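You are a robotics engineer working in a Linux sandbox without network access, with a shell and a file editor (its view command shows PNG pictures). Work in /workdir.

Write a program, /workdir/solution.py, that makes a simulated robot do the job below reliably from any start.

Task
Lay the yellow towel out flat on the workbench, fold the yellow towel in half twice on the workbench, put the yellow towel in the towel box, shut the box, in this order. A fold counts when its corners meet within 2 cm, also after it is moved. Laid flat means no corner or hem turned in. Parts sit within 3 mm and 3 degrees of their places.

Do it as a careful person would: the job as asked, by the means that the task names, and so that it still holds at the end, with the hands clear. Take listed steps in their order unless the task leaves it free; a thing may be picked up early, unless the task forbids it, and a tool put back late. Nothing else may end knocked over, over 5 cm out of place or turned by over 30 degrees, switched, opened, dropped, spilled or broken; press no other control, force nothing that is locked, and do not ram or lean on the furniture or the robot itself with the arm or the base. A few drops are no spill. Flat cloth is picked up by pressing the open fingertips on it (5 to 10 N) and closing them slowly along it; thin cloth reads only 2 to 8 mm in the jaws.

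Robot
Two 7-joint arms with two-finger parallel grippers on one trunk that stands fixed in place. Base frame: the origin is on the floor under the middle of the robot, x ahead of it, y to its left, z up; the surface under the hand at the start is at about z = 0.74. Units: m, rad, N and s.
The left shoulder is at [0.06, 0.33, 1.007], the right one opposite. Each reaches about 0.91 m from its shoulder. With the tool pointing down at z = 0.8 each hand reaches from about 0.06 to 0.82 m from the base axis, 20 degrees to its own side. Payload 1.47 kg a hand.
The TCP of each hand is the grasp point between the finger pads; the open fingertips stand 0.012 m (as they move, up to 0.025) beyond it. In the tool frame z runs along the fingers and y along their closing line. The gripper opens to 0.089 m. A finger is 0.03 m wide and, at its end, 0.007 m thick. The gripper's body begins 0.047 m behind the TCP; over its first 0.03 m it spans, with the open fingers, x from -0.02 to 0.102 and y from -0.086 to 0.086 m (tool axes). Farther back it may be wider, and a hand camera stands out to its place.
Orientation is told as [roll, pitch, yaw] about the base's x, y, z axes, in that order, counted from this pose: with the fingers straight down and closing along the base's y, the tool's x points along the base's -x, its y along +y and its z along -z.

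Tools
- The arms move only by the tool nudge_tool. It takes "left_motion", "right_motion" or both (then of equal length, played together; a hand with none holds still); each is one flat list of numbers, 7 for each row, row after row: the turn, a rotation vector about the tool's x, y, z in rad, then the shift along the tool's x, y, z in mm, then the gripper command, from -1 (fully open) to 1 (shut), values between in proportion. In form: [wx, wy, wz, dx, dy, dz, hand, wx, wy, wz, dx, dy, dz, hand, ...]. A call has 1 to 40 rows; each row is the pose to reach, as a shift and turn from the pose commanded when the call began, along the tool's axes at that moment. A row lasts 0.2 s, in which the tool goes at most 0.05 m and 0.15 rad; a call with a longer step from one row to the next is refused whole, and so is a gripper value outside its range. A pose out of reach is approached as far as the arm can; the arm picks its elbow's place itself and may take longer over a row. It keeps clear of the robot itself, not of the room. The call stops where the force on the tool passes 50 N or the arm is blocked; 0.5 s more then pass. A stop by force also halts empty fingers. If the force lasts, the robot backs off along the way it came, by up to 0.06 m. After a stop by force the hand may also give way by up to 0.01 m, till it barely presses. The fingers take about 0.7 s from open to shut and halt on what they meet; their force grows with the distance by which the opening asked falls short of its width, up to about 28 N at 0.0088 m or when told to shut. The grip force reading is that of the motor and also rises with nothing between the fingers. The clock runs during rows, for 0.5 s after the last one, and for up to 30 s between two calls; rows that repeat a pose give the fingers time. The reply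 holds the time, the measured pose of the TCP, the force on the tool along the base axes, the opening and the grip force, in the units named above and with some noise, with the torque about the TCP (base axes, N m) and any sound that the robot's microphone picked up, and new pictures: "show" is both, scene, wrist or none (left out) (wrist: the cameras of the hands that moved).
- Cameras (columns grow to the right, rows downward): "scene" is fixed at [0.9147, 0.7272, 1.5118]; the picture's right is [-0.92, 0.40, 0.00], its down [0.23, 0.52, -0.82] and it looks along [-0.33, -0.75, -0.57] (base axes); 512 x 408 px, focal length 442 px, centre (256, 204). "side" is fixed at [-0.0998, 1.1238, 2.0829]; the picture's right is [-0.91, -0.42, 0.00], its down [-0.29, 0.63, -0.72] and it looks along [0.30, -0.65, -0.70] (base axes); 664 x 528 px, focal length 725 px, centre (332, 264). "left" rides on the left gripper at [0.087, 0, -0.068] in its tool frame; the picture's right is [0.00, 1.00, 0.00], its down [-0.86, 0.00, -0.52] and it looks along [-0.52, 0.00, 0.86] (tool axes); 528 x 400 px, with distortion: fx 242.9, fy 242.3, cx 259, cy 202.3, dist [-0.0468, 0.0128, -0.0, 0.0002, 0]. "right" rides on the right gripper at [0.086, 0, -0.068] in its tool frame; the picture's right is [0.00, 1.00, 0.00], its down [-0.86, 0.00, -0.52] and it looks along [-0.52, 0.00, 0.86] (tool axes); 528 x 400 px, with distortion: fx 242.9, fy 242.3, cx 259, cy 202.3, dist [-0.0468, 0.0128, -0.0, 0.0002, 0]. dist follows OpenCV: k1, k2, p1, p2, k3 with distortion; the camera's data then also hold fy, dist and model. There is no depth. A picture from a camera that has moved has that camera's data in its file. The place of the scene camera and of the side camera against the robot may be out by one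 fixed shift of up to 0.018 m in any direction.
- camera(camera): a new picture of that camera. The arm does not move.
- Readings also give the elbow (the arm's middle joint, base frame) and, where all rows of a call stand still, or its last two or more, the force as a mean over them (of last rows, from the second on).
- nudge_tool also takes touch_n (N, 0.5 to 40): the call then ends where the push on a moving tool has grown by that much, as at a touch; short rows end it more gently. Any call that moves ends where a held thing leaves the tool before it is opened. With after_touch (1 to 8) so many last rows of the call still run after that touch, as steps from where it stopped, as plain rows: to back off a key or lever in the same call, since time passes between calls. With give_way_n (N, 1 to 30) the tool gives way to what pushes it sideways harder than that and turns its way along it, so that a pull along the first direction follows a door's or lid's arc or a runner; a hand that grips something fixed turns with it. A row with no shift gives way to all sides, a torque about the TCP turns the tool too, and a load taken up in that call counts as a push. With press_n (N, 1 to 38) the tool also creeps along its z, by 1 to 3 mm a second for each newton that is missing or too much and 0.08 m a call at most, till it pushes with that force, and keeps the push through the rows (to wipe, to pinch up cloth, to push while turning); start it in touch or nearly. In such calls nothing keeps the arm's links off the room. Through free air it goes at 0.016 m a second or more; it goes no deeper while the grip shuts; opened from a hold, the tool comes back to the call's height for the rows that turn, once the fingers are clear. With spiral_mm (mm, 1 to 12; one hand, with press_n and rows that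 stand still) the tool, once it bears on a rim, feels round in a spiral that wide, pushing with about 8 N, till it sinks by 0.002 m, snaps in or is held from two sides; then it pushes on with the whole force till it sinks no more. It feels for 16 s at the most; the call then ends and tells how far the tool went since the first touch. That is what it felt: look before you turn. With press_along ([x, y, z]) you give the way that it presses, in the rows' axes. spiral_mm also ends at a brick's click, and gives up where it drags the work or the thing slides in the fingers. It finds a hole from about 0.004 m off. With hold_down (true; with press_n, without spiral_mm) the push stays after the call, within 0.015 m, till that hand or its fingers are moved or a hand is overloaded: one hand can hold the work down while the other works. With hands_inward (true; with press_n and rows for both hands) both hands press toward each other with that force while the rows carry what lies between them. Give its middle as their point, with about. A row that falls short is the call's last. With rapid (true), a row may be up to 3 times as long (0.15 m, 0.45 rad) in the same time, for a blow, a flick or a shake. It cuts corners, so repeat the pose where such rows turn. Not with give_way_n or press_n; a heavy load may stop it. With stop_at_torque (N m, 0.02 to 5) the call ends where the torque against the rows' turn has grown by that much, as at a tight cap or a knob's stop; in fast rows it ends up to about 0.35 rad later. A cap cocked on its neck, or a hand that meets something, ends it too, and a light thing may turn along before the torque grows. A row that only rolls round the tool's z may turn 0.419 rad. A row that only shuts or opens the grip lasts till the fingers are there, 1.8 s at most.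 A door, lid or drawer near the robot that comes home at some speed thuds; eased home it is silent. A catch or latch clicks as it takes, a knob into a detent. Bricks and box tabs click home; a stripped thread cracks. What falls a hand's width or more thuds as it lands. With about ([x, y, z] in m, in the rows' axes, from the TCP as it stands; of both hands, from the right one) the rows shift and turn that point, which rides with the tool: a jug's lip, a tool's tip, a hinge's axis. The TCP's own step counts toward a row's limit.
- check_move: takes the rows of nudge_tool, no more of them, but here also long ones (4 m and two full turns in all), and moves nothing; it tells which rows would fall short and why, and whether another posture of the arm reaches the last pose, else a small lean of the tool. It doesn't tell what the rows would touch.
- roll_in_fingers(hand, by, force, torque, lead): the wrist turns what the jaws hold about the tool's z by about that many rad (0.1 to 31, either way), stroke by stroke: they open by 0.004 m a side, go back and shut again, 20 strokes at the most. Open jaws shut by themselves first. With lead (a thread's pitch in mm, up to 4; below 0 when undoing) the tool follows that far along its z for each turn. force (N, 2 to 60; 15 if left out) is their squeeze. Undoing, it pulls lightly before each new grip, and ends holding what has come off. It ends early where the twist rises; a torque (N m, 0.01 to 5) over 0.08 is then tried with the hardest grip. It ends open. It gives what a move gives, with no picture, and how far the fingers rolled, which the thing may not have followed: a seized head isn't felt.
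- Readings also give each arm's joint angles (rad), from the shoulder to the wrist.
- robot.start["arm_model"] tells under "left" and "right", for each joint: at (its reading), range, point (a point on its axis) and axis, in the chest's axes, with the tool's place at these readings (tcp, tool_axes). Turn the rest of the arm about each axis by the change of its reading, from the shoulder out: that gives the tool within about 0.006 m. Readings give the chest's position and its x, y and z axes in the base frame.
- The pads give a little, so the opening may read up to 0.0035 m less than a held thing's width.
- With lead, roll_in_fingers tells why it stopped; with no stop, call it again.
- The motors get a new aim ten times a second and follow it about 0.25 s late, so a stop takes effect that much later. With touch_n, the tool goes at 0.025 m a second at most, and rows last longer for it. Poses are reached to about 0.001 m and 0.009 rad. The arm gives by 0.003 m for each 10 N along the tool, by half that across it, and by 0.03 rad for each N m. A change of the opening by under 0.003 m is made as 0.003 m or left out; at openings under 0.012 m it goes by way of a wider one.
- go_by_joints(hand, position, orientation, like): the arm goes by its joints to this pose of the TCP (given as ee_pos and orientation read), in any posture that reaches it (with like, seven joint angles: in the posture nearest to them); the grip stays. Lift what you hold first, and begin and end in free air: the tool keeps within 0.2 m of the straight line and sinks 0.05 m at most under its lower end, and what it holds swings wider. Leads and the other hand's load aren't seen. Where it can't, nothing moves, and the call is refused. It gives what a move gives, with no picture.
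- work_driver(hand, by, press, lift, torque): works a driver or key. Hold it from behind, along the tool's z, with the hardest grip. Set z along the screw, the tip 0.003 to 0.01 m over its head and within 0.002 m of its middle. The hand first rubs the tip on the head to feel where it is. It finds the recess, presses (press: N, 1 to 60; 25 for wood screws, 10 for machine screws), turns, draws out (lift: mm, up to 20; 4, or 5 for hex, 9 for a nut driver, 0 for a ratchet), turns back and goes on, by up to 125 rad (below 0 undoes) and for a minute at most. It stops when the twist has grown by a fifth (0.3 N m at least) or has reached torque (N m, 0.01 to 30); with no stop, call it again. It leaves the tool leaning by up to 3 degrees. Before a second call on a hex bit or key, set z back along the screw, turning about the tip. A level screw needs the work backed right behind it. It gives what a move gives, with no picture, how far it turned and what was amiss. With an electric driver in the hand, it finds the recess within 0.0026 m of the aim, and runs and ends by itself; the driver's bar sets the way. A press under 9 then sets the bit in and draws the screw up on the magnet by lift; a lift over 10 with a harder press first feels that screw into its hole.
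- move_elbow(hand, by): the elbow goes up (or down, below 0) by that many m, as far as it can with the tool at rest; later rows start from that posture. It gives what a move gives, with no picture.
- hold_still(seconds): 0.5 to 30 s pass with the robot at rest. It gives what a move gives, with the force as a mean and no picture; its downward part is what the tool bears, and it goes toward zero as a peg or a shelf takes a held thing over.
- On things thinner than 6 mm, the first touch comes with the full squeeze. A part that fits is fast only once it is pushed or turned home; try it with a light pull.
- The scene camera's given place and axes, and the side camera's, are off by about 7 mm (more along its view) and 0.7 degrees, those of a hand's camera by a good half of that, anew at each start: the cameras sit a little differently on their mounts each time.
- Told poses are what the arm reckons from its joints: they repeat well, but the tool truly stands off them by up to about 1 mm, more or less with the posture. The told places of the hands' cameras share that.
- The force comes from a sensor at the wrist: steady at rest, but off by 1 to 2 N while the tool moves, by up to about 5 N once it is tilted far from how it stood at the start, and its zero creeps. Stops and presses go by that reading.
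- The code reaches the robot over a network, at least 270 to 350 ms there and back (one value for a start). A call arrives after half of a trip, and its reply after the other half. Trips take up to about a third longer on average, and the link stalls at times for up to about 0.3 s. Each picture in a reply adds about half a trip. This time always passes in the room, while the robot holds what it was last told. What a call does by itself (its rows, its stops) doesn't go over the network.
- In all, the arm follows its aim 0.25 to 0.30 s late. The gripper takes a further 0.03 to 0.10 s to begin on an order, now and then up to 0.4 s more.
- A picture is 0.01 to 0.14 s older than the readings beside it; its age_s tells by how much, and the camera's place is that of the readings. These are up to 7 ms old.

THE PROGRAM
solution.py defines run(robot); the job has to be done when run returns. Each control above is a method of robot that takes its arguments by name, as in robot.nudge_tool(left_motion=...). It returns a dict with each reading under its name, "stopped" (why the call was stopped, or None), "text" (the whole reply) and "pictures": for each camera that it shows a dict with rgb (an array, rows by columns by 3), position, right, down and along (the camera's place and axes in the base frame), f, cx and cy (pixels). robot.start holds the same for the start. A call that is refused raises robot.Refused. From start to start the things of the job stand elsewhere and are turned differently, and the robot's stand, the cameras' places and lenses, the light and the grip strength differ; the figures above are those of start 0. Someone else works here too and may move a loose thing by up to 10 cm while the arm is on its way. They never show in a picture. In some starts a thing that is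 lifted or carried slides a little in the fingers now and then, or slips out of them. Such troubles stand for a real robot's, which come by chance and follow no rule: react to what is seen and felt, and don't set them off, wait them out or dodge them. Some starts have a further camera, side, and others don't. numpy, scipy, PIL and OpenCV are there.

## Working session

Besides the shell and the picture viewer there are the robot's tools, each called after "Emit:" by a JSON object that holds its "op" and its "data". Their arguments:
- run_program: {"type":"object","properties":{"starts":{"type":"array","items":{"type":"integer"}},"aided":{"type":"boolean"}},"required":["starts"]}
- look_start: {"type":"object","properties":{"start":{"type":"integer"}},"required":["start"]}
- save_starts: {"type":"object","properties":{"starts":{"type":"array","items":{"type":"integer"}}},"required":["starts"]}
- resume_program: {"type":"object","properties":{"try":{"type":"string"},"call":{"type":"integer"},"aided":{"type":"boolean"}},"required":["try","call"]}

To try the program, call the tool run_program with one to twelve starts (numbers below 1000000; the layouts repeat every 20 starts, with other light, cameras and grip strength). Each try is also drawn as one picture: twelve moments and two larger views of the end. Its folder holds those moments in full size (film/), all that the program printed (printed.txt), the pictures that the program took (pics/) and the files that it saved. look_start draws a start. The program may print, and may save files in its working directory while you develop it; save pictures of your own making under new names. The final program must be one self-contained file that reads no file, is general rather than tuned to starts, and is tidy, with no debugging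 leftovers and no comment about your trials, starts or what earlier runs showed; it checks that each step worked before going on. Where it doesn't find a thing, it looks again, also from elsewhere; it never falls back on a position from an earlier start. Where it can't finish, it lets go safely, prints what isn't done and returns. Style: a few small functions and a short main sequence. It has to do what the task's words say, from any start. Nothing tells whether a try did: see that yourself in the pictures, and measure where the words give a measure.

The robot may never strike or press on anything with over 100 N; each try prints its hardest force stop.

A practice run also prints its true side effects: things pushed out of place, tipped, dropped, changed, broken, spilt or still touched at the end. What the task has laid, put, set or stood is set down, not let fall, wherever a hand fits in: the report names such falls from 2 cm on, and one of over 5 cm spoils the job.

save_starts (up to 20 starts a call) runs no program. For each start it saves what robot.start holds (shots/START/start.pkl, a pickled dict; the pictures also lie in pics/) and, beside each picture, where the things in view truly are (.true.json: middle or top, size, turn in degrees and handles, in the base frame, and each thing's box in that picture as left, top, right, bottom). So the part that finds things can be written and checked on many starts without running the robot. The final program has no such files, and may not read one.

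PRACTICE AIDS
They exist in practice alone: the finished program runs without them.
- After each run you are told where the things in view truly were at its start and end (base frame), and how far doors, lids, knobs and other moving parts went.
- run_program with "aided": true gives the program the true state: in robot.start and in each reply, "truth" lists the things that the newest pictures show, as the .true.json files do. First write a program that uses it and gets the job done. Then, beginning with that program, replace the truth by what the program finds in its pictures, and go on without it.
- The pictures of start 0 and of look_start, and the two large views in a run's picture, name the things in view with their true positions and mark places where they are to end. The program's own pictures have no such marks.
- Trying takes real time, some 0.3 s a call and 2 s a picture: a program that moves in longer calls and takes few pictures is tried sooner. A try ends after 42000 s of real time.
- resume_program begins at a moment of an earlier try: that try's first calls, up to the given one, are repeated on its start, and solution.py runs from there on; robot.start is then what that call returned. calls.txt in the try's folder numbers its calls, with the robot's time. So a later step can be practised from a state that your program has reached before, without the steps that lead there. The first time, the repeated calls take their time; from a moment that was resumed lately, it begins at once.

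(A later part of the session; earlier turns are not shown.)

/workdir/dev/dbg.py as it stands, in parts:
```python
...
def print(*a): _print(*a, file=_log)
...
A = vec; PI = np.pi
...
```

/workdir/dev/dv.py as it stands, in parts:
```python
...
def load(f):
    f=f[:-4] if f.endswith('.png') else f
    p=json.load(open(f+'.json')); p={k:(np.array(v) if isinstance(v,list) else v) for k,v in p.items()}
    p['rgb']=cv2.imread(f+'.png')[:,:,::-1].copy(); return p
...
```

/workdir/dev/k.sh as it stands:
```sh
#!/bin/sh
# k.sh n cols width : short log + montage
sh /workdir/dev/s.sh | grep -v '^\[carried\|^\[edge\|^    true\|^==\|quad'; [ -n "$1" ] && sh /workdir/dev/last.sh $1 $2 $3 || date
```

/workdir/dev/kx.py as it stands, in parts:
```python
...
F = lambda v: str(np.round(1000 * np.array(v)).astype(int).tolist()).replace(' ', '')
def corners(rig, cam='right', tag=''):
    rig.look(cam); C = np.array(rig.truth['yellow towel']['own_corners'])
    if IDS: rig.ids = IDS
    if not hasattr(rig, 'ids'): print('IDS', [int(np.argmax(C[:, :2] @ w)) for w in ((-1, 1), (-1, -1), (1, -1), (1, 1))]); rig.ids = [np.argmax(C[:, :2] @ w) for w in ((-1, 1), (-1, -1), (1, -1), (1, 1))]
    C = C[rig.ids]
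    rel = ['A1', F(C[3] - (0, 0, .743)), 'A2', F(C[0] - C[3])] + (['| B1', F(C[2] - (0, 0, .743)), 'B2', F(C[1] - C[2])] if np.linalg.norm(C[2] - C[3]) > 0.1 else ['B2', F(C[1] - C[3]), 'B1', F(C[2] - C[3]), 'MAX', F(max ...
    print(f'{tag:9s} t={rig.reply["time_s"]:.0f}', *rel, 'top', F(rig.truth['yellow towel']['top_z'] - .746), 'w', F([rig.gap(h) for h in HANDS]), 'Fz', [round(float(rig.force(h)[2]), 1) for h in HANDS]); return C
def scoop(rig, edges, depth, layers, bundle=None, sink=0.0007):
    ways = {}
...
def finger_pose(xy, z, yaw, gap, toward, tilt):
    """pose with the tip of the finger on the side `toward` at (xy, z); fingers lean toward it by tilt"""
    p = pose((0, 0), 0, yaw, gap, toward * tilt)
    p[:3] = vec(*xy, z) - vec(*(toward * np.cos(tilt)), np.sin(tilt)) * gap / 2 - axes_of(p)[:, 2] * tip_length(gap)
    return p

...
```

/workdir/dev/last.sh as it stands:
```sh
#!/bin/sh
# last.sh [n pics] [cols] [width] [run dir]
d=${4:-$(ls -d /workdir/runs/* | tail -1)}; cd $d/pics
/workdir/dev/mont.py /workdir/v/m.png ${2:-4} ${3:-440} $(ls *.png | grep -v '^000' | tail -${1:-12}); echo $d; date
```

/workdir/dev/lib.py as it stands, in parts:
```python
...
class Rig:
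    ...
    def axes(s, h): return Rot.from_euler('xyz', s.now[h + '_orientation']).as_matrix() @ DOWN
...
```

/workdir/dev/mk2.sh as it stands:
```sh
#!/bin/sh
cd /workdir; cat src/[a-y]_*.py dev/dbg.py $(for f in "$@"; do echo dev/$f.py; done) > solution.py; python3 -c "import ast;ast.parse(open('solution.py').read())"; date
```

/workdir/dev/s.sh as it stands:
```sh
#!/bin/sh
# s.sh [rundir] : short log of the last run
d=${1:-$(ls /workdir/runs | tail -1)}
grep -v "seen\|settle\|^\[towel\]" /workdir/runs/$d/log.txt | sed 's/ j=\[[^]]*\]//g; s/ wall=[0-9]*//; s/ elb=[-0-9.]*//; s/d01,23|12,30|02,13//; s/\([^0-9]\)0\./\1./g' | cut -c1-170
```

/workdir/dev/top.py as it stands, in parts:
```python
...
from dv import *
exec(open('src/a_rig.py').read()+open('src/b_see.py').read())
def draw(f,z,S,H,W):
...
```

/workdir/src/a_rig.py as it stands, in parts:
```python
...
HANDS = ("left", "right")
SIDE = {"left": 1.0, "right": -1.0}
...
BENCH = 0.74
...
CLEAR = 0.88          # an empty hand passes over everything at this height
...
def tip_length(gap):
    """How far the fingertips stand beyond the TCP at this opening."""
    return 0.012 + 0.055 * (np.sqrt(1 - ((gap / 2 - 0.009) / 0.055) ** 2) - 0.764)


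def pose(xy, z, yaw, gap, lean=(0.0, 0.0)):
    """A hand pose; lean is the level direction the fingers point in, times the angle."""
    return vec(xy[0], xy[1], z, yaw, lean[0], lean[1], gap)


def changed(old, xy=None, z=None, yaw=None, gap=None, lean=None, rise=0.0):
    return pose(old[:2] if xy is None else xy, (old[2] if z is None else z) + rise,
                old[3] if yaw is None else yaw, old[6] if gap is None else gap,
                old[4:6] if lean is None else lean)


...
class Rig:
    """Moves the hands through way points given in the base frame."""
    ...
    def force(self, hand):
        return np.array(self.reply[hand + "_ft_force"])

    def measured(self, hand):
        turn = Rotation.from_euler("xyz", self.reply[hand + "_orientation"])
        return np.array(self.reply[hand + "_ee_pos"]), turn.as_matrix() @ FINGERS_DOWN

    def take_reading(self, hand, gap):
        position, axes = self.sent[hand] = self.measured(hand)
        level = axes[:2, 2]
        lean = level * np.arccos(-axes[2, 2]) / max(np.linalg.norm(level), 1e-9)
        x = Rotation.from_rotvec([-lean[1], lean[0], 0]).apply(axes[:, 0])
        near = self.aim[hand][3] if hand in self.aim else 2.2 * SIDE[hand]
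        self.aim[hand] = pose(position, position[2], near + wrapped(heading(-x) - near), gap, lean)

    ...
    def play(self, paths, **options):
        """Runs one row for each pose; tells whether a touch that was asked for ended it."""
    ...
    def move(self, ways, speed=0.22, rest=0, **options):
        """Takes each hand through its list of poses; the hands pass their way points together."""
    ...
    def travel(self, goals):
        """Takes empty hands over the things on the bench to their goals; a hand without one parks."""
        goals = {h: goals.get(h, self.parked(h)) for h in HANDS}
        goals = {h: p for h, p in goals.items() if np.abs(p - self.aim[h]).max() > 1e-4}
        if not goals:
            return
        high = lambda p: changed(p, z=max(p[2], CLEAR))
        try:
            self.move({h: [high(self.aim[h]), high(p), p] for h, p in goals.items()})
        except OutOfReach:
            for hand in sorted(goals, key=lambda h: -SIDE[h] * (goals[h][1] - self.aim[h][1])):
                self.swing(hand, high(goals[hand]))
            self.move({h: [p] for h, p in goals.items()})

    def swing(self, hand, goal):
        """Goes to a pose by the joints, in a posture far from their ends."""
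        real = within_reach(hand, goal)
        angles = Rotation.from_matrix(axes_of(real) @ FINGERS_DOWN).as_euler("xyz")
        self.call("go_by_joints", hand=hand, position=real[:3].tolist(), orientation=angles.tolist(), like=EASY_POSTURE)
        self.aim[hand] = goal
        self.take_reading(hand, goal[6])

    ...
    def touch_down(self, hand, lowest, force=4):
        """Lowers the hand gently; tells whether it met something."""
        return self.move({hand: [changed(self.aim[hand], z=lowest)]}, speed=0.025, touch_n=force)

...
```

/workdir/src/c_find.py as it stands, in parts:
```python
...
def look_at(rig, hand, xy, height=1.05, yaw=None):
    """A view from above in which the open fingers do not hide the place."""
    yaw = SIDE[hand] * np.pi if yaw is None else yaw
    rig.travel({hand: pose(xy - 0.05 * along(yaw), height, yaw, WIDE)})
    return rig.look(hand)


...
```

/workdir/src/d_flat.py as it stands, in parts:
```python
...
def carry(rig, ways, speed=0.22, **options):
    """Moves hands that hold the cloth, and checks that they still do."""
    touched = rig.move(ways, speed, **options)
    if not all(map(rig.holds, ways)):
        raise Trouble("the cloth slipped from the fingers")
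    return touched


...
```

View /workdir/v/m.png

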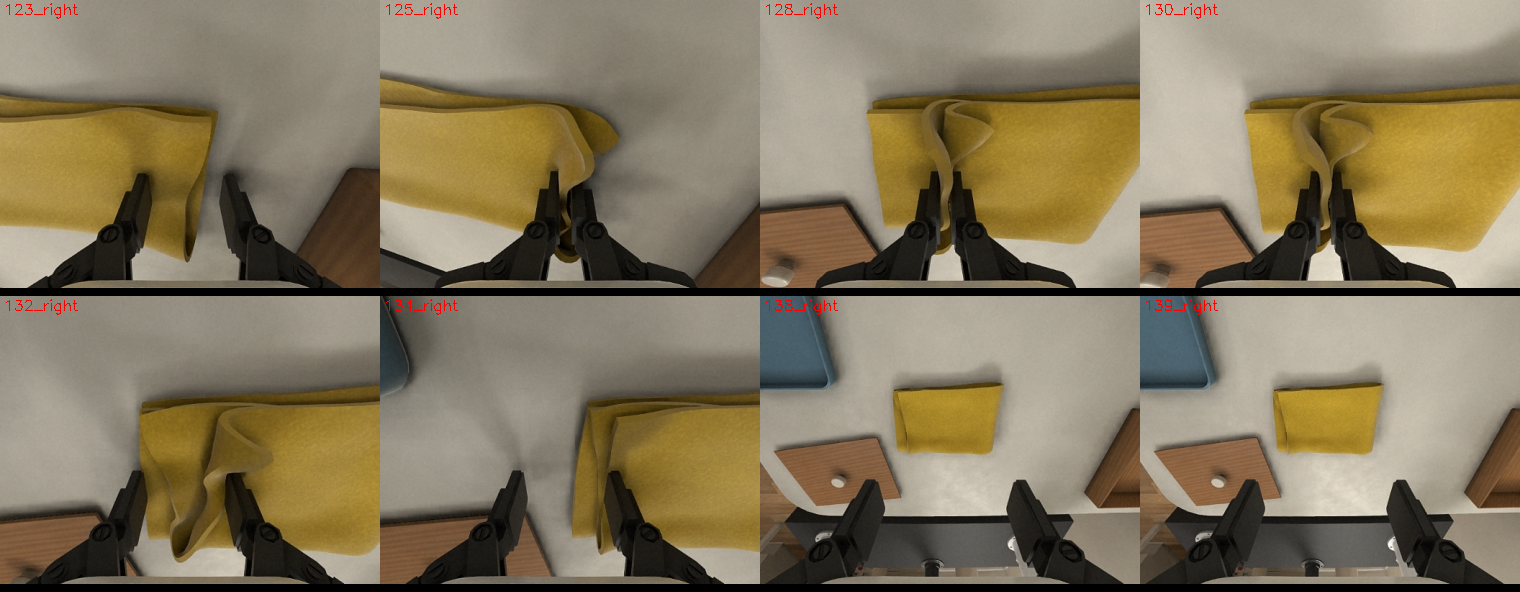

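```bash
cd /workdir
tail -1 runs/032_start1/calls.txt
python3 - <<'E'
s=open('/workdir/dev/kx.py').read()
s=s.replace("    C = C[rig.ids]\n","    C = C[rig.ids]; C0 = C\n    if abs(C[:, 1].mean() - BOXY) < 0.1: C = np.column_stack([-C[:, 1] + BOXY, C[:, 0] - BOXX, C[:, 2]])\n").replace("for h in HANDS]); return C\n","for h in HANDS]); return C0\n")
s="BOXX, BOXY = .417, -.535\n"+s
open('/workdir/dev/kx.py','w').write(s)
E
cat > dev/k2.py <<'E'
def run(robot):
    rig = Rig(robot); rig.aside['right'] = -0.55; box = A(BOXX, BOXY); X = A(1, 0); d = 0.042
    C = corners(rig); across = A(0, 1); log = lambda tag: corners(rig, 'right', tag)
    edge = A(C[3, 0] - 0.06, C[:, 1].max())
    held = scoop(rig, {'right': (edge, -across, -PI)}, d, 4)['right']; log('pinched')
    lift = ((0.02, 0.82), (0.12, 0.94), (0.12, 1.0))
    carry(rig, {"right": [changed(held, xy=held[:2] - shift * across, z=z) for shift, z in lift]}, 0.15); log('hang')
    at = lambda x, z, gap=0, tilt=0: finger_pose(box + x * X, BENCH + 0.005 + z, -1.5 * PI, gap, -X, tilt)
    carry(rig, {"right": [at(-0.15, 0.24)]}, 0.18, rest=2); log('beside')
    carry(rig, {"right": [at(-0.14, 0.19), at(-0.09, 0.12), at(-0.03, 0.075)]}, 0.1); log('comb')
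    carry(rig, {"right": [at(0.03, 0.045), at(0.055, 0.028)]}, 0.1); log('in')
    rig.move({"right": [at(0.055, 0.016)]}, speed=0.04); log('pinned')
    rig.play({"right": [at(0.05, 0.016, g) for g in np.linspace(0.016, 0.045, 5)]}); log('open')
    rig.move({"right": [at(0.048, 0.07, 0.045)]}, speed=0.06); log('up')
    rig.move({"right": [at(0.045, 0.07, 0.01), at(0.045, 0.04, 0.01), at(0.07, 0.035, 0.01), at(0.078, 0.017, 0.01)]}, speed=0.08); log('pat')
    rig.move({"right": [at(0.078, 0.08, 0.01)]}, speed=0.08)
    look_at(rig, 'right', box, 0.95, -1.5 * PI); log('stowed')
E
sh dev/mk2.sh kx k2
```

```text
109 220.9 s camera
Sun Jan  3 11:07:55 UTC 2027
```

Emit:
{"op": "resume_program", "data": {"try": "032_start1", "call": 109, "aided": true}}

```text
start 1: the program ran to its end; ended at 272 s after 29 calls; force stops 0; side effects: none; picture: runs/033_start1/film.png
truly, at the start (base frame, m): yellow towel middle [0.69, 0.242, 0.762], its own corners [[0.717, 0.187, 0.76], [0.795, 0.307, 0.796], [0.594, 0.331, 0.776], [0.592, 0.151, 0.747]], 33% lying open; workbench top [0.597, -0.195, 0.74], turned -90.0 degrees; towel box top [0.417, -0.535, 0.745], turned -90.0 degrees; towel box lid middle [0.366, 0.204, 0.757], turned 8.0 degrees; drip tray middle [0.69, 0.238, 0.754], turned -90.0 degrees; towel box middle [0.417, -0.535, 0.767], turned -90.0 degrees
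truly, at the end (base frame, m): yellow towel middle [0.403, -0.536, 0.761], its own corners [[0.509, -0.59, 0.76], [0.502, -0.593, 0.768], [0.344, -0.469, 0.749], [0.517, -0.588, 0.748]], 26% lying open; workbench top [0.597, -0.195, 0.74], turned -90.0 degrees; towel box top [0.417, -0.535, 0.745], turned -90.0 degrees; towel box lid middle [0.366, 0.204, 0.757], turned 8.0 degrees; towel box middle [0.417, -0.535, 0.767], turned -90.0 degrees
```

```bash
cd /workdir; sh dev/k.sh 12 4 380
```

```text
          t=221 A1 [577,44,0] A2 [-2,0,6] B2 [0,-1,13] B1 [1,-13,23] MAX 13 top 30 w [89,89] Fz [.4, .0]
   !! 224.3 right hand out of reach, approached as far as the arm can: row 4 (row 4: joint 1 at its end (1 is at the shoulder); short by .015 m and .017 rad)
[after] t=224.3 | l [.38,.62,1.02] w=.0887 | r [.522,.023,.892] w=.0488
   swing left [.38   .62   1.02   3.1416 .     .     .089 ]
[swung] t=228.5 | l [.38,.62,1.019] w=.0887
   swing right [ .517   .0315  .88   -3.1416 -.     -.2582  .049 ]
[swung] t=232.5 | r [.516,.032,.88] w=.0488
down      t=236 A1 [577,44,0] A2 [-2,0,6] B2 [0,-1,14] B1 [0,-13,24] MAX 13 top 30 w [89,49] Fz [-.1, 1.6]
pinched   t=240 A1 [560,38,0] A2 [-1,7,3] B2 [14,-1,34] B1 [11,-17,46] MAX 27 top 43 w [89,10] Fz [.1, 4.3]
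hang      t=244 A1 [439,-54,87] A2 [117,-10,149] | B1 [571,-116,264] B2 [3,26,0] top 261 w [89,10] Fz [.2, -.7]
beside    t=249 A1 [-79,-114,90] A2 [117,-5,153] | B1 [46,-178,270] B2 [10,30,1] top 268 w [89,10] Fz [.0, -.5]
comb      t=253 A1 [-71,-115,10] A2 [111,116,67] | B1 [51,-49,108] B2 [6,19,-2] top 105 w [89,10] Fz [.0, -.1]
in        t=256 A1 [-66,-72,6] A2 [104,158,24] | B1 [52,37,60] B2 [5,22,-2] top 57 w [89,10] Fz [-.1, .4]
pinned    t=258 A1 [-66,-72,6] A2 [103,160,14] | B1 [54,43,52] B2 [3,19,-3] top 49 w [89,10] Fz [-.3, 3.5]
open      t=260 A1 [-66,-73,6] A2 [116,173,-1] | B1 [54,86,24] B2 [-2,6,-7] top 40 w [89,46] Fz [-.1, 1.0]
up        t=263 A1 [-66,-73,6] A2 [118,173,-1] | B1 [57,85,25] B2 [-3,7,-8] top 40 w [89,46] Fz [-.1, .0]
pat       t=266 A1 [-66,-73,6] A2 [119,173,-1] | B1 [57,85,25] B2 [-2,7,-9] top 37 w [89,10] Fz [.0, .3]
stowed    t=270 A1 [-66,-73,6] A2 [119,173,-1] | B1 [58,85,25] B2 [-3,7,-8] top 38 w [89,89] Fz [-.1, -.1]
/workdir/runs/033_start1
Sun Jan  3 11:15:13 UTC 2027
```

View /workdir/v/m.png

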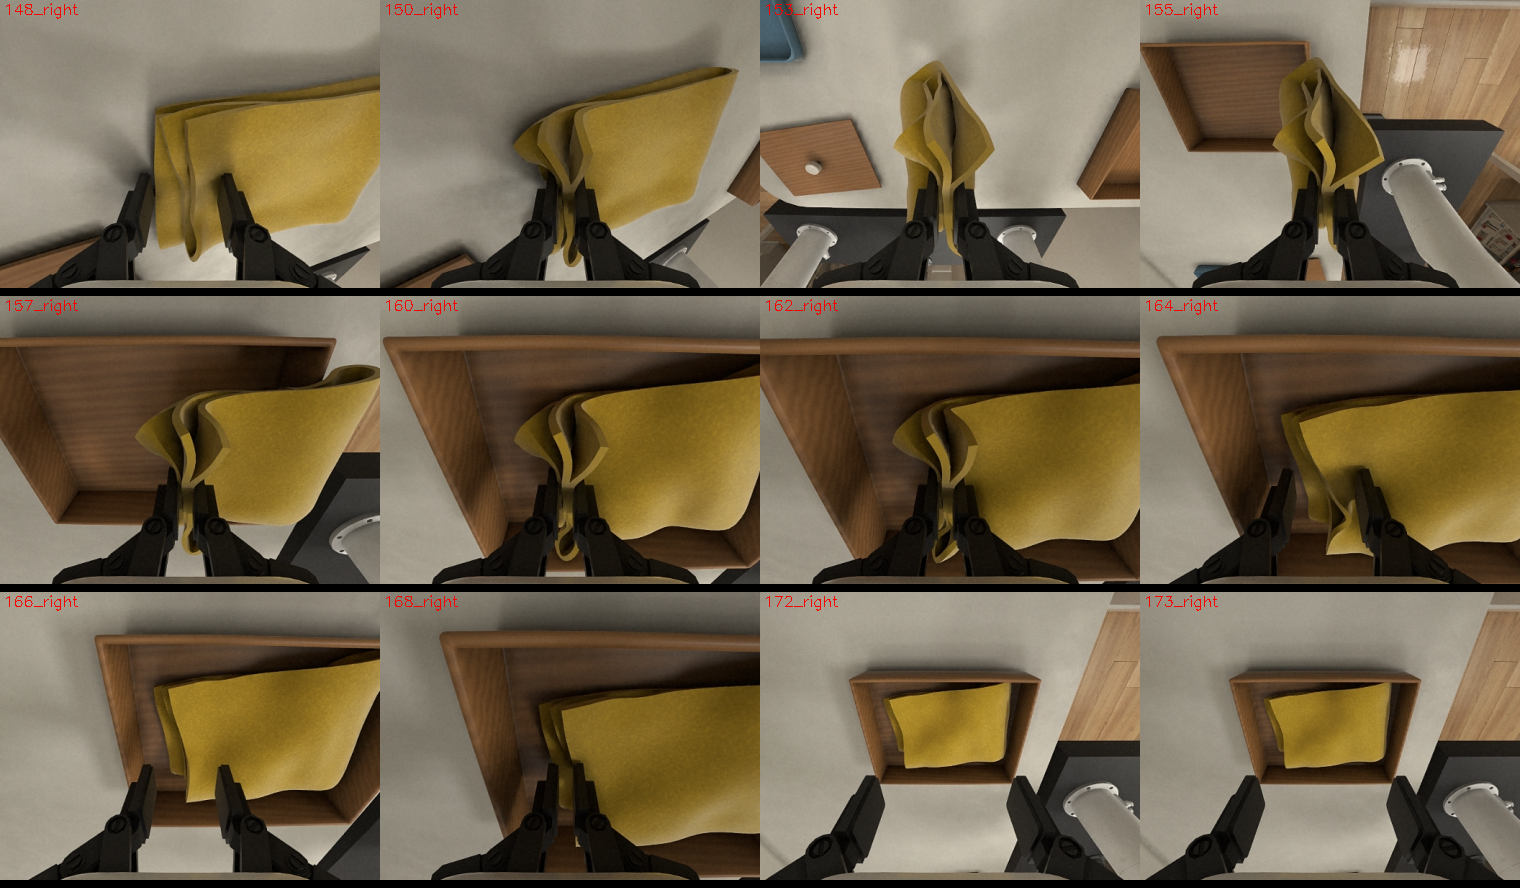

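```bash
cd /workdir
cat > dev/k2.py <<'E'
def probe(rig, xy, yaw, floor):
    z0 = floor + tip_length(0.004)
    rig.move({'right': [changed(rig.aim['right'], z=z0 + 0.035), pose(xy, z0 + 0.035, yaw, 0.004), pose(xy, z0 + 0.024, yaw, 0.004)]}, speed=0.1)
    hit = rig.touch_down('right', z0 - 0.003, 2)
    return F(rig.measured('right')[0][2] - z0) + f'/{rig.force("right")[2]:.1f}'
def run(robot):
    rig = Rig(robot); rig.aside['right'] = -0.55; box = A(BOXX, BOXY); X = A(1, 0); d = 0.065
    C = corners(rig); across = A(0, 1); log = lambda tag: corners(rig, 'right', tag)
    edge = A(C[3, 0] - 0.06, C[:, 1].max())
    held = scoop(rig, {'right': (edge, -across, -PI)}, d, 4)['right']; log('pinched')
    lift = ((0.02, 0.82), (0.10, 0.92), (0.10, 0.98))
    carry(rig, {"right": [changed(held, xy=held[:2] - shift * across, z=z) for shift, z in lift]}, 0.15); log('hang')
    at = lambda x, z, gap=0, tilt=0: finger_pose(box + x * X, BENCH + 0.005 + z, -1.5 * PI, gap, -X, tilt)
    carry(rig, {"right": [at(-0.15, 0.22)]}, 0.18, rest=2)
    carry(rig, {"right": [at(-0.14, 0.17), at(-0.10, 0.11), at(-0.05, 0.075)]}, 0.1); log('comb')
    carry(rig, {"right": [at(0.01, 0.045), at(0.033, 0.028)]}, 0.1); log('in')
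    rig.move({"right": [at(0.033, 0.016)]}, speed=0.04); log('pinned')
    rig.play({"right": [at(0.028, 0.016, g) for g in np.linspace(0.016, 0.066, 6)]}); log('open')
    rig.move({"right": [at(0.026, 0.08, 0.066)]}, speed=0.06); log('up')
    rig.move({"right": [at(0.025, 0.08, 0.01), at(0.025, 0.045, 0.01), at(0.065, 0.035, 0.01), at(0.075, 0.017, 0.01)]}, speed=0.08); log('pat')
    rig.move({"right": [at(0.075, 0.08, 0.01)]}, speed=0.08)
    look_at(rig, 'right', box, 0.95, -1.5 * PI); C = log('stowed')
    x, y = C[:, 0].max(), C[:, 1].min()
    rig.travel({'right': pose(A(x, y + 0.02), 0.83, -1.5 * PI, 0.004)})
    for s in (-0.012, 0.002, 0.007, 0.012, 0.018, 0.03): print('probe', s, probe(rig, A(x - s + 0.009, y + 0.02), -1.5 * PI, .745))
    log('probed')
E
sed -i 's/for s in (-0.012, 0.002/for s in (0.002/' dev/k2.py; sh dev/mk2.sh kx k2
```

```text
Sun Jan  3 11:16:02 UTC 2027
```

Emit:
{"op": "resume_program", "data": {"try": "032_start1", "call": 109, "aided": true}}

```text
start 1: the program crashed; ended at 231 s after 5 calls; force stops 0; side effects: blot towel is still touched; picture: runs/034_start1/film.png
truly, at the start (base frame, m): yellow towel middle [0.69, 0.242, 0.762], its own corners [[0.717, 0.187, 0.76], [0.795, 0.307, 0.796], [0.594, 0.331, 0.776], [0.592, 0.151, 0.747]], 33% lying open; workbench top [0.597, -0.195, 0.74], turned -90.0 degrees; towel box top [0.417, -0.535, 0.745], turned -90.0 degrees; towel box lid middle [0.366, 0.204, 0.757], turned 8.0 degrees; drip tray middle [0.69, 0.238, 0.754], turned -90.0 degrees; towel box middle [0.417, -0.535, 0.767], turned -90.0 degrees
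truly, at the end (base frame, m): yellow towel middle [0.514, -0.058, 0.756], its own corners [[0.577, 0.007, 0.8], [0.576, -0.006, 0.802], [0.561, 0.029, 0.743], [0.56, 0.03, 0.75]], 24% lying open; workbench top [0.597, -0.195, 0.74], turned -90.0 degrees; towel box top [0.417, -0.535, 0.745], turned -90.0 degrees; towel box lid middle [0.366, 0.204, 0.757], turned 8.0 degrees; drip tray middle [0.69, 0.238, 0.754], turned -90.0 degrees
Traceback (most recent call last):
  File "solution.py", line 1109, in run
    held = scoop(rig, {'right': (edge, -across, -PI)}, d, 4)['right']; log('pinched')
           ~~~~~^^^^^^^^^^^^^^^^^^^^^^^^^^^^^^^^^^^^^^^^^^^^
  File "solution.py", line 1075, in scoop
    rig.play({h: w[1:] + [changed(w[-1], gap=0)] for h, w in ways.items()})
    ~~~~~~~~^^^^^^^^^^^^^^^^^^^^^^^^^^^^^^^^^^^^^^^^^^^^^^^^^^^^^^^^^^^^^^^
  File "solution.py", line 995, in play
    try: return _Rig.play(s, paths, **kw)
                ~~~~~~~~~^^^^^^^^^^^^^^^^
  File "solution.py", line 164, in play
    raise Trouble(stopped) if stopped else OutOfReach("a pose is out of reach")
<run_path>.OutOfReach: a pose is out of reach
```

```bash
cd /workdir; sh dev/k.sh 12 4 380 | grep -v 'swing\|swung\|after\|!! 224'
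```

```text
          t=221 A1 [577,44,0] A2 [-2,0,6] B2 [0,-1,13] B1 [1,-13,23] MAX 13 top 30 w [89,89] Fz [.4, .0]
down      t=227 A1 [577,44,0] A2 [-3,0,6] B2 [0,-1,16] B1 [1,-13,25] MAX 14 top 30 w [89,72] Fz [-.1, 2.9]
   !! 230.2 right hand out of reach, approached as far as the arm can: row 7 (row 7: joint 1 at its end (1 is at the shoulder); short by .001 m and .087 rad)
/workdir/runs/034_start1
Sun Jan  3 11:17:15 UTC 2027
```

View /workdir/v/m.png

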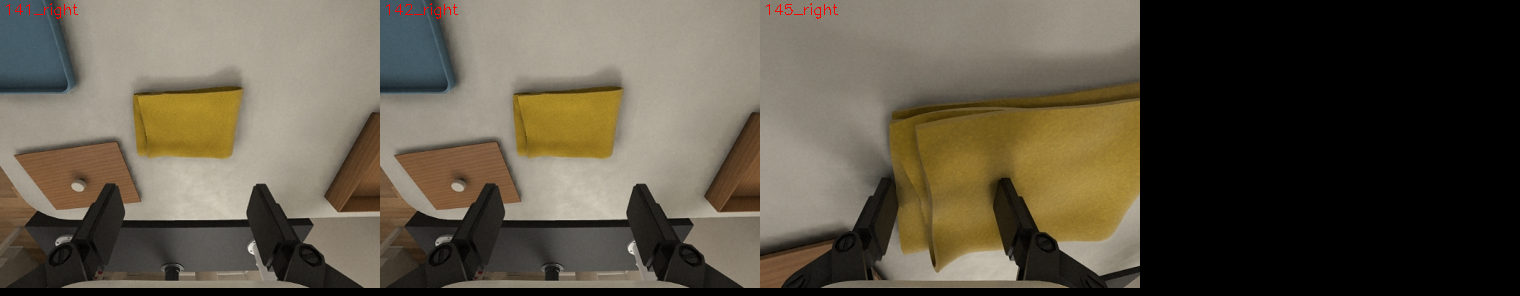

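```bash
cd /workdir; python3 - <<'E'
import pickle,glob
s=pickle.load(open(sorted(glob.glob('shots/*/start.pkl'))[0],'rb'))
for h in ('left','right'): print(h,[j['range'] for j in (s['arm_model'][h]['joints'] if 'joints' in s['arm_model'][h] else s['arm_model'][h])] )
E
grep -h 'j=' runs/034_start1/log.txt runs/033_start1/log.txt | sed 's/| l [^|]*//; s/wall=[0-9]* elb=[-0-9.]*//' | head -8; grep -h '!!' runs/025_*/log.txt | grep -v 'held thing' | cut -c1-200; grep -h 'edge pinched' runs/025_*/log.txt | sed 's/wall=[0-9]* elb=[-0-9.]*//; s/t=[0-9.]*//' | awk 'NR%3==0' | head -20
```

```text
[after] t=230.2  | r [0.516,0.001,0.773] w=0.026 j=[3.1,-1.5,-1.6,1.5,-1.6,1.9,1.4]
[after] t=224.3  | r [0.522,0.023,0.892] w=0.0488 j=[3.1,-1.2,-1.6,1.4,-1.3,1.8,1.3]
[swung] t=228.5  
[swung] t=232.5  | r [0.516,0.032,0.88] w=0.0488 j=[0.7,0.6,0.0,1.4,-0.2,1.3,0.8]
[carried] t=244.3  | r [0.517,-0.096,1.0] w=0.0095 j=[0.4,0.1,0.1,1.8,-0.0,1.2,0.5]
[carried] t=249.3  | r [0.266,-0.534,1.008] w=0.0095 j=[-0.3,-0.7,-0.4,2.5,-0.3,1.3,1.1]
[carried] t=253.2  | r [0.388,-0.534,0.844] w=0.0095 j=[-0.1,-0.1,-0.5,2.5,-0.1,0.7,1.1]
[carried] t=256.0  | r [0.472,-0.535,0.797] w=0.0095 j=[-0.1,0.3,-0.4,2.3,0.2,0.6,1.0]
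   !! 203.8 right hand out of reach, approached as far as the arm can: row 10 (row 10: joint 1 at its end (1 is at the shoulder); short by 0.011 m and 0.0 rad)
   !! 237.7 right hand out of reach, approached as far as the arm can: row 11 (row 11: joint 1 at its end (1 is at the shoulder); short by 0.012 m and 0.017 rad)
   !! 265.4 right hand out of reach, approached as far as the arm can: row 1 (row 1: joint 1 at its end (1 is at the shoulder); short by 0.026 m and 0.07 rad)
   !! 292.7 right hand out of reach, approached as far as the arm can: row 1 (row 1: joint 1 at its end (1 is at the shoulder); short by 0.027 m and 0.087 rad)
   !! 320.4 right hand out of reach, approached as far as the arm can: row 1 (row 1: joint 1 at its end (1 is at the shoulder); short by 0.02 m and 0.052 rad)
   !! 345.9 right hand out of reach, approached as far as the arm can: row 18 (row 18: joint 1 at its end (1 is at the shoulder); short by 0.007 m and 0.017 rad)
[edge pinched]   | r [0.451,-0.34,0.77] w=0.008 j=[1.1,0.5,-1.2,2.4,1.0,0.9,-1.0]
[edge pinched]   | r [0.534,-0.012,0.774] w=0.0137 j=[-1.7,-1.3,1.9,1.3,0.8,1.5,0.4]
[edge pinched]   | r [0.488,-0.006,0.774] w=0.0128 j=[0.2,0.9,0.7,1.5,-0.8,1.4,1.3]
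[edge pinched]   | r [0.459,-0.4,0.77] w=0.0077 j=[-0.4,0.2,0.2,2.4,0.4,0.6,-0.6]
[edge pinched]   | r [0.482,0.004,0.774] w=0.0076 j=[0.1,1.0,1.0,1.5,-1.0,1.5,1.3]
[edge pinched]   | r [0.45,-0.346,0.77] w=0.01 j=[-2.0,-0.6,1.8,2.4,1.1,1.0,-1.0]
[edge pinched]   | r [0.429,-0.054,0.774] w=0.0148 j=[1.7,0.9,-1.1,2.0,0.5,1.1,0.4]
[edge pinched]   | r [0.474,-0.233,0.771] w=0.0084 j=[-2.0,-0.4,2.2,2.4,1.0,0.7,-0.6]
[edge pinched]   | r [0.448,-0.239,0.77] w=0.01 j=[-1.6,-0.9,1.7,2.4,1.3,1.2,-0.9]
[edge pinched]   | r [0.501,-0.302,0.77] w=0.0119 j=[0.2,0.3,-0.2,2.3,0.6,0.6,-0.5]
[edge pinched]   | r [0.481,-0.294,0.77] w=0.0104 j=[0.6,0.3,-0.6,2.4,0.8,0.7,-0.6]
[edge pinched]   | r [0.445,-0.347,0.77] w=0.0065 j=[0.0,0.2,-0.1,2.5,0.5,0.6,-0.6]
[edge pinched]   | r [0.492,0.003,0.775] w=0.0079 j=[0.7,0.7,0.1,1.5,-0.4,1.2,1.0]
[edge pinched]   | r [0.438,-0.008,0.775] w=0.0132 j=[0.4,0.7,0.5,1.8,-0.6,1.2,1.2]Traceback (most recent call last):
  File "<stdin>", line 3, in <module>
TypeError: string indices must be integers, not 'str'
```

```bash
cd /workdir; python3 - <<'E'
import json,glob,pickle
s=pickle.load(open(sorted(glob.glob('shots/*/start.pkl'))[0],'rb')); m=s['arm_model']['right']; print({k:(v if k=='range' else '..') for k,v in m.items()})
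for i in range(20):
    T={}
    for f in glob.glob(f'shots/{i}/pics/*.true.json'):
        j=json.load(open(f)); j=j if isinstance(j,list) else j.get('things',j)
        for t in j: T[t['name']]=t
    g=lambda n:(T.get(n,{}).get('top') or T.get(n,{}).get('centre') or [0,0])[:2]
    print(i,'box',g('towel box'),'lid',g('towel box lid'),'tray',g('drip tray'))
E
grep -h '    site' runs/025_*/log.txt | awk '{printf "%.3f %.3f %.3f %.3f; ",$2,$3,$4,$5}' | tr ';' '\n' | uniq | tr '\n' ';'
```

```text
{'at': '..', 'range': [[-3.05433, 3.05433], [-2.02458, 2.05949], [-3.05433, 3.05433], [-0.05236, 3.15905], [-3.05433, 3.05433], [-1.65806, 3.10669], [-3.05433, 3.05433]], 'point': '..', 'axis': '..', 'slides': '..', 'tcp': '..', 'tool_axes': '..'}
0 box [0.467, -0.585] lid [0.425, 0.177] tray [0.74, 0.192]
1 box [0.417, -0.535] lid [0.366, 0.204] tray [0.69, 0.238]
2 box [0.417, -0.535] lid [0.359, 0.148] tray [0.662, 0.242]
3 box [0.467, -0.535] lid [0.397, 0.168] tray [0.667, 0.239]
4 box [0.467, -0.585] lid [0.42, 0.114] tray [0.702, 0.125]
5 box [0.467, -0.435] lid [0.413, 0.275] tray [0.727, 0.273]
6 box [0.467, -0.485] lid [0.395, 0.24] tray [0.732, 0.268]
7 box [0.467, -0.485] lid [0.405, 0.227] tray [0.706, 0.29]
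8 box [0.417, -0.535] lid [0.379, 0.177] tray [0.658, 0.23]
9 box [0.417, -0.535] lid [0.344, 0.198] tray [0.571, 0.183]
10 box [0.517, -0.535] lid [0.436, 0.186] tray [0.703, 0.161]
11 box [0.417, -0.435] lid [0.339, 0.215] tray [0.607, 0.358]
12 box [0.517, -0.485] lid [0.471, 0.198] tray [0.74, 0.245]
13 box [0.417, -0.535] lid [0.346, 0.171] tray [0, 0]
14 box [0.467, -0.585] lid [0.377, 0.119] tray [0.603, 0.133]
15 box [0.517, -0.485] lid [0.423, 0.242] tray [0.669, 0.317]
16 box [0.417, -0.535] lid [0.37, 0.198] tray [0, 0]
17 box [0.467, -0.635] lid [0.422, 0.105] tray [0.716, 0.128]
18 box [0.467, -0.585] lid [0.415, 0.118] tray [0.694, 0.131]
19 box [0.417, -0.535] lid [0.374, 0.197] tray [0.634, 0.238]
0.300 -0.489 0.051 -0.204; 0.300 -0.440 0.067 -0.163; 0.330 -0.440 0.070 -0.160; 0.300 -0.439 0.077 -0.154; 0.300 -0.440 0.077 -0.155; 0.300 -0.490 0.027 -0.205; 0.300 -0.491 0.027 -0.206; 0.300 -0.440 0.071 -0.159; 0.300 -0.439 0.071 -0.159; 0.300 -0.440 0.075 -0.155; 0.300 -0.489 0.029 -0.204; 0.300 -0.340 0.179 -0.055; 0.300 -0.339 0.179 -0.054; 0.300 -0.390 0.132 -0.105; 0.300 -0.389 0.126 -0.104; 0.300 -0.390 0.126 -0.105; 0.300 -0.440 0.082 -0.155; 0.300 -0.439 0.082 -0.154; ;
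```

```bash
cd /workdir; python3 - <<'E'
s=open('src/a_rig.py').read()
s=s.replace("lean = level * np.arccos(-axes[2, 2]) / max(np.linalg.norm(level), 1e-9)","lean = level * np.arctan2(np.linalg.norm(level), -axes[2, 2]) / max(np.linalg.norm(level), 1e-9)")
old=s[s.index("        high = lambda p: changed(p, z=max(p[2], CLEAR))"):s.index("    def swing(")]
new='''        high = lambda p, z=CLEAR: changed(p, z=max(p[2], z))
        try:
            for hand in filter(self.is_twisted, goals):
                self.move({hand: [high(self.aim[hand], CLEAR + 0.07)]})
                self.swing(hand, self.aim[hand])
            self.move({h: [high(self.aim[h]), high(p), p] for h, p in goals.items()})
        except OutOfReach:
            for hand in sorted(goals, key=lambda h: -SIDE[h] * (goals[h][1] - self.aim[h][1])):
                self.swing(hand, high(goals[hand], CLEAR + 0.07))
            self.move({h: [p] for h, p in goals.items()})

    def is_twisted(self, hand):
        """Whether the upper arm has drifted toward the end of a joint."""
        return np.abs(self.reply[hand + "_joint angles"][:3]).max() > 1.5

'''
s=s.replace(old,new)
open('src/a_rig.py','w').write(s)
E
sh dev/mk2.sh kx k2
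```

```text
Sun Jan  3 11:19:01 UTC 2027
```

Emit:
{"op": "resume_program", "data": {"try": "032_start1", "call": 109, "aided": true}}

```text
start 1: the program ran to its end; ended at 292 s after 39 calls; force stops 0; side effects: blot towel is still touched; picture: runs/035_start1/film.png
truly, at the start (base frame, m): yellow towel middle [0.69, 0.242, 0.762], its own corners [[0.717, 0.187, 0.76], [0.795, 0.307, 0.796], [0.594, 0.331, 0.776], [0.592, 0.151, 0.747]], 33% lying open; workbench top [0.597, -0.195, 0.74], turned -90.0 degrees; towel box top [0.417, -0.535, 0.745], turned -90.0 degrees; towel box lid middle [0.366, 0.204, 0.757], turned 8.0 degrees; drip tray middle [0.69, 0.238, 0.754], turned -90.0 degrees; towel box middle [0.417, -0.535, 0.767], turned -90.0 degrees
truly, at the end (base frame, m): yellow towel middle [0.41, -0.531, 0.757], its own corners [[0.506, -0.598, 0.757], [0.501, -0.598, 0.76], [0.499, -0.596, 0.747], [0.515, -0.591, 0.749]], 29% lying open; workbench top [0.597, -0.195, 0.74], turned -90.0 degrees; towel box top [0.417, -0.535, 0.745], turned -90.0 degrees; towel box lid middle [0.366, 0.204, 0.757], turned 8.0 degrees; towel box middle [0.417, -0.535, 0.767], turned -90.0 degrees
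```

```bash
cd /workdir; sh dev/k.sh 12 4 380
```

```text
          t=221 A1 [577,44,0] A2 [-2,0,6] B2 [0,-1,13] B1 [1,-13,23] MAX 13 top 30 w [89,89] Fz [.4, .0]
   !! 220.9 taken
[after] t=220.9 | l [.38,.62,1.02] w=.0887 | r [.567,-.052,1.001] w=.0887
   swing left [ .3799  .6201  1.0201  3.1472 -.002   .002   .0887]
[swung] t=225.8 | l [.38,.62,1.02] w=.0887
   swing right [ .5666 -.0515  1.0006 -3.1452  .002  -.007   .0887]
[swung] t=230.3 | r [.567,-.051,1.001] w=.0887
down      t=235 A1 [577,44,0] A2 [-2,0,6] B2 [0,-1,15] B1 [1,-13,24] MAX 13 top 30 w [89,72] Fz [-.1, 2.6]
pinched   t=239 A1 [556,23,0] A2 [-2,4,4] B2 [23,-16,55] B1 [17,-37,63] MAX 45 top 60 w [89,15] Fz [.0, 3.7]
hang      t=242 A1 [563,-68,213] A2 [-8,4,10] B2 [12,-50,46] B1 [6,-62,44] MAX 67 top 256 w [89,14] Fz [.1, -.6]
comb      t=250 A1 [50,-25,71] A2 [0,-4,12] B2 [4,-39,52] B1 [0,-49,52] MAX 49 top 120 w [89,14] Fz [.4, .0]
in        t=253 A1 [52,56,23] A2 [-1,-2,13] B2 [3,-36,53] B1 [-1,-47,53] MAX 47 top 73 w [89,14] Fz [.2, .0]
pinned    t=255 A1 [49,62,15] A2 [2,-5,13] B2 [5,-39,55] B1 [2,-50,54] MAX 50 top 67 w [89,14] Fz [.2, 4.5]
open      t=258 A1 [59,79,5] A2 [-4,15,4] B2 [2,6,13] B1 [2,0,23] MAX 16 top 37 w [89,66] Fz [.0, 3.3]
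up        t=261 A1 [59,80,5] A2 [-4,14,4] B2 [3,5,14] B1 [2,-1,23] MAX 16 top 37 w [89,66] Fz [.2, .0]
pat       t=264 A1 [60,82,5] A2 [-5,15,5] B2 [1,6,16] B1 [-1,1,25] MAX 16 top 32 w [89,10] Fz [.0, 1.7]
stowed    t=269 A1 [60,82,5] A2 [-5,15,4] B2 [1,6,14] B1 [1,0,23] MAX 16 top 35 w [89,89] Fz [.0, .1]
probe .002 9/.4
probe .007 5/1.7
probe .012 9/1.6
probe .018 14/1.9
probe .03 17/1.4
probed    t=292 A1 [61,82,4] A2 [-5,16,2] B2 [2,7,10] B1 [2,2,13] MAX 17 top 33 w [89,3] Fz [-.4, 1.4]
/workdir/runs/035_start1
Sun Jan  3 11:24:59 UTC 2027
```

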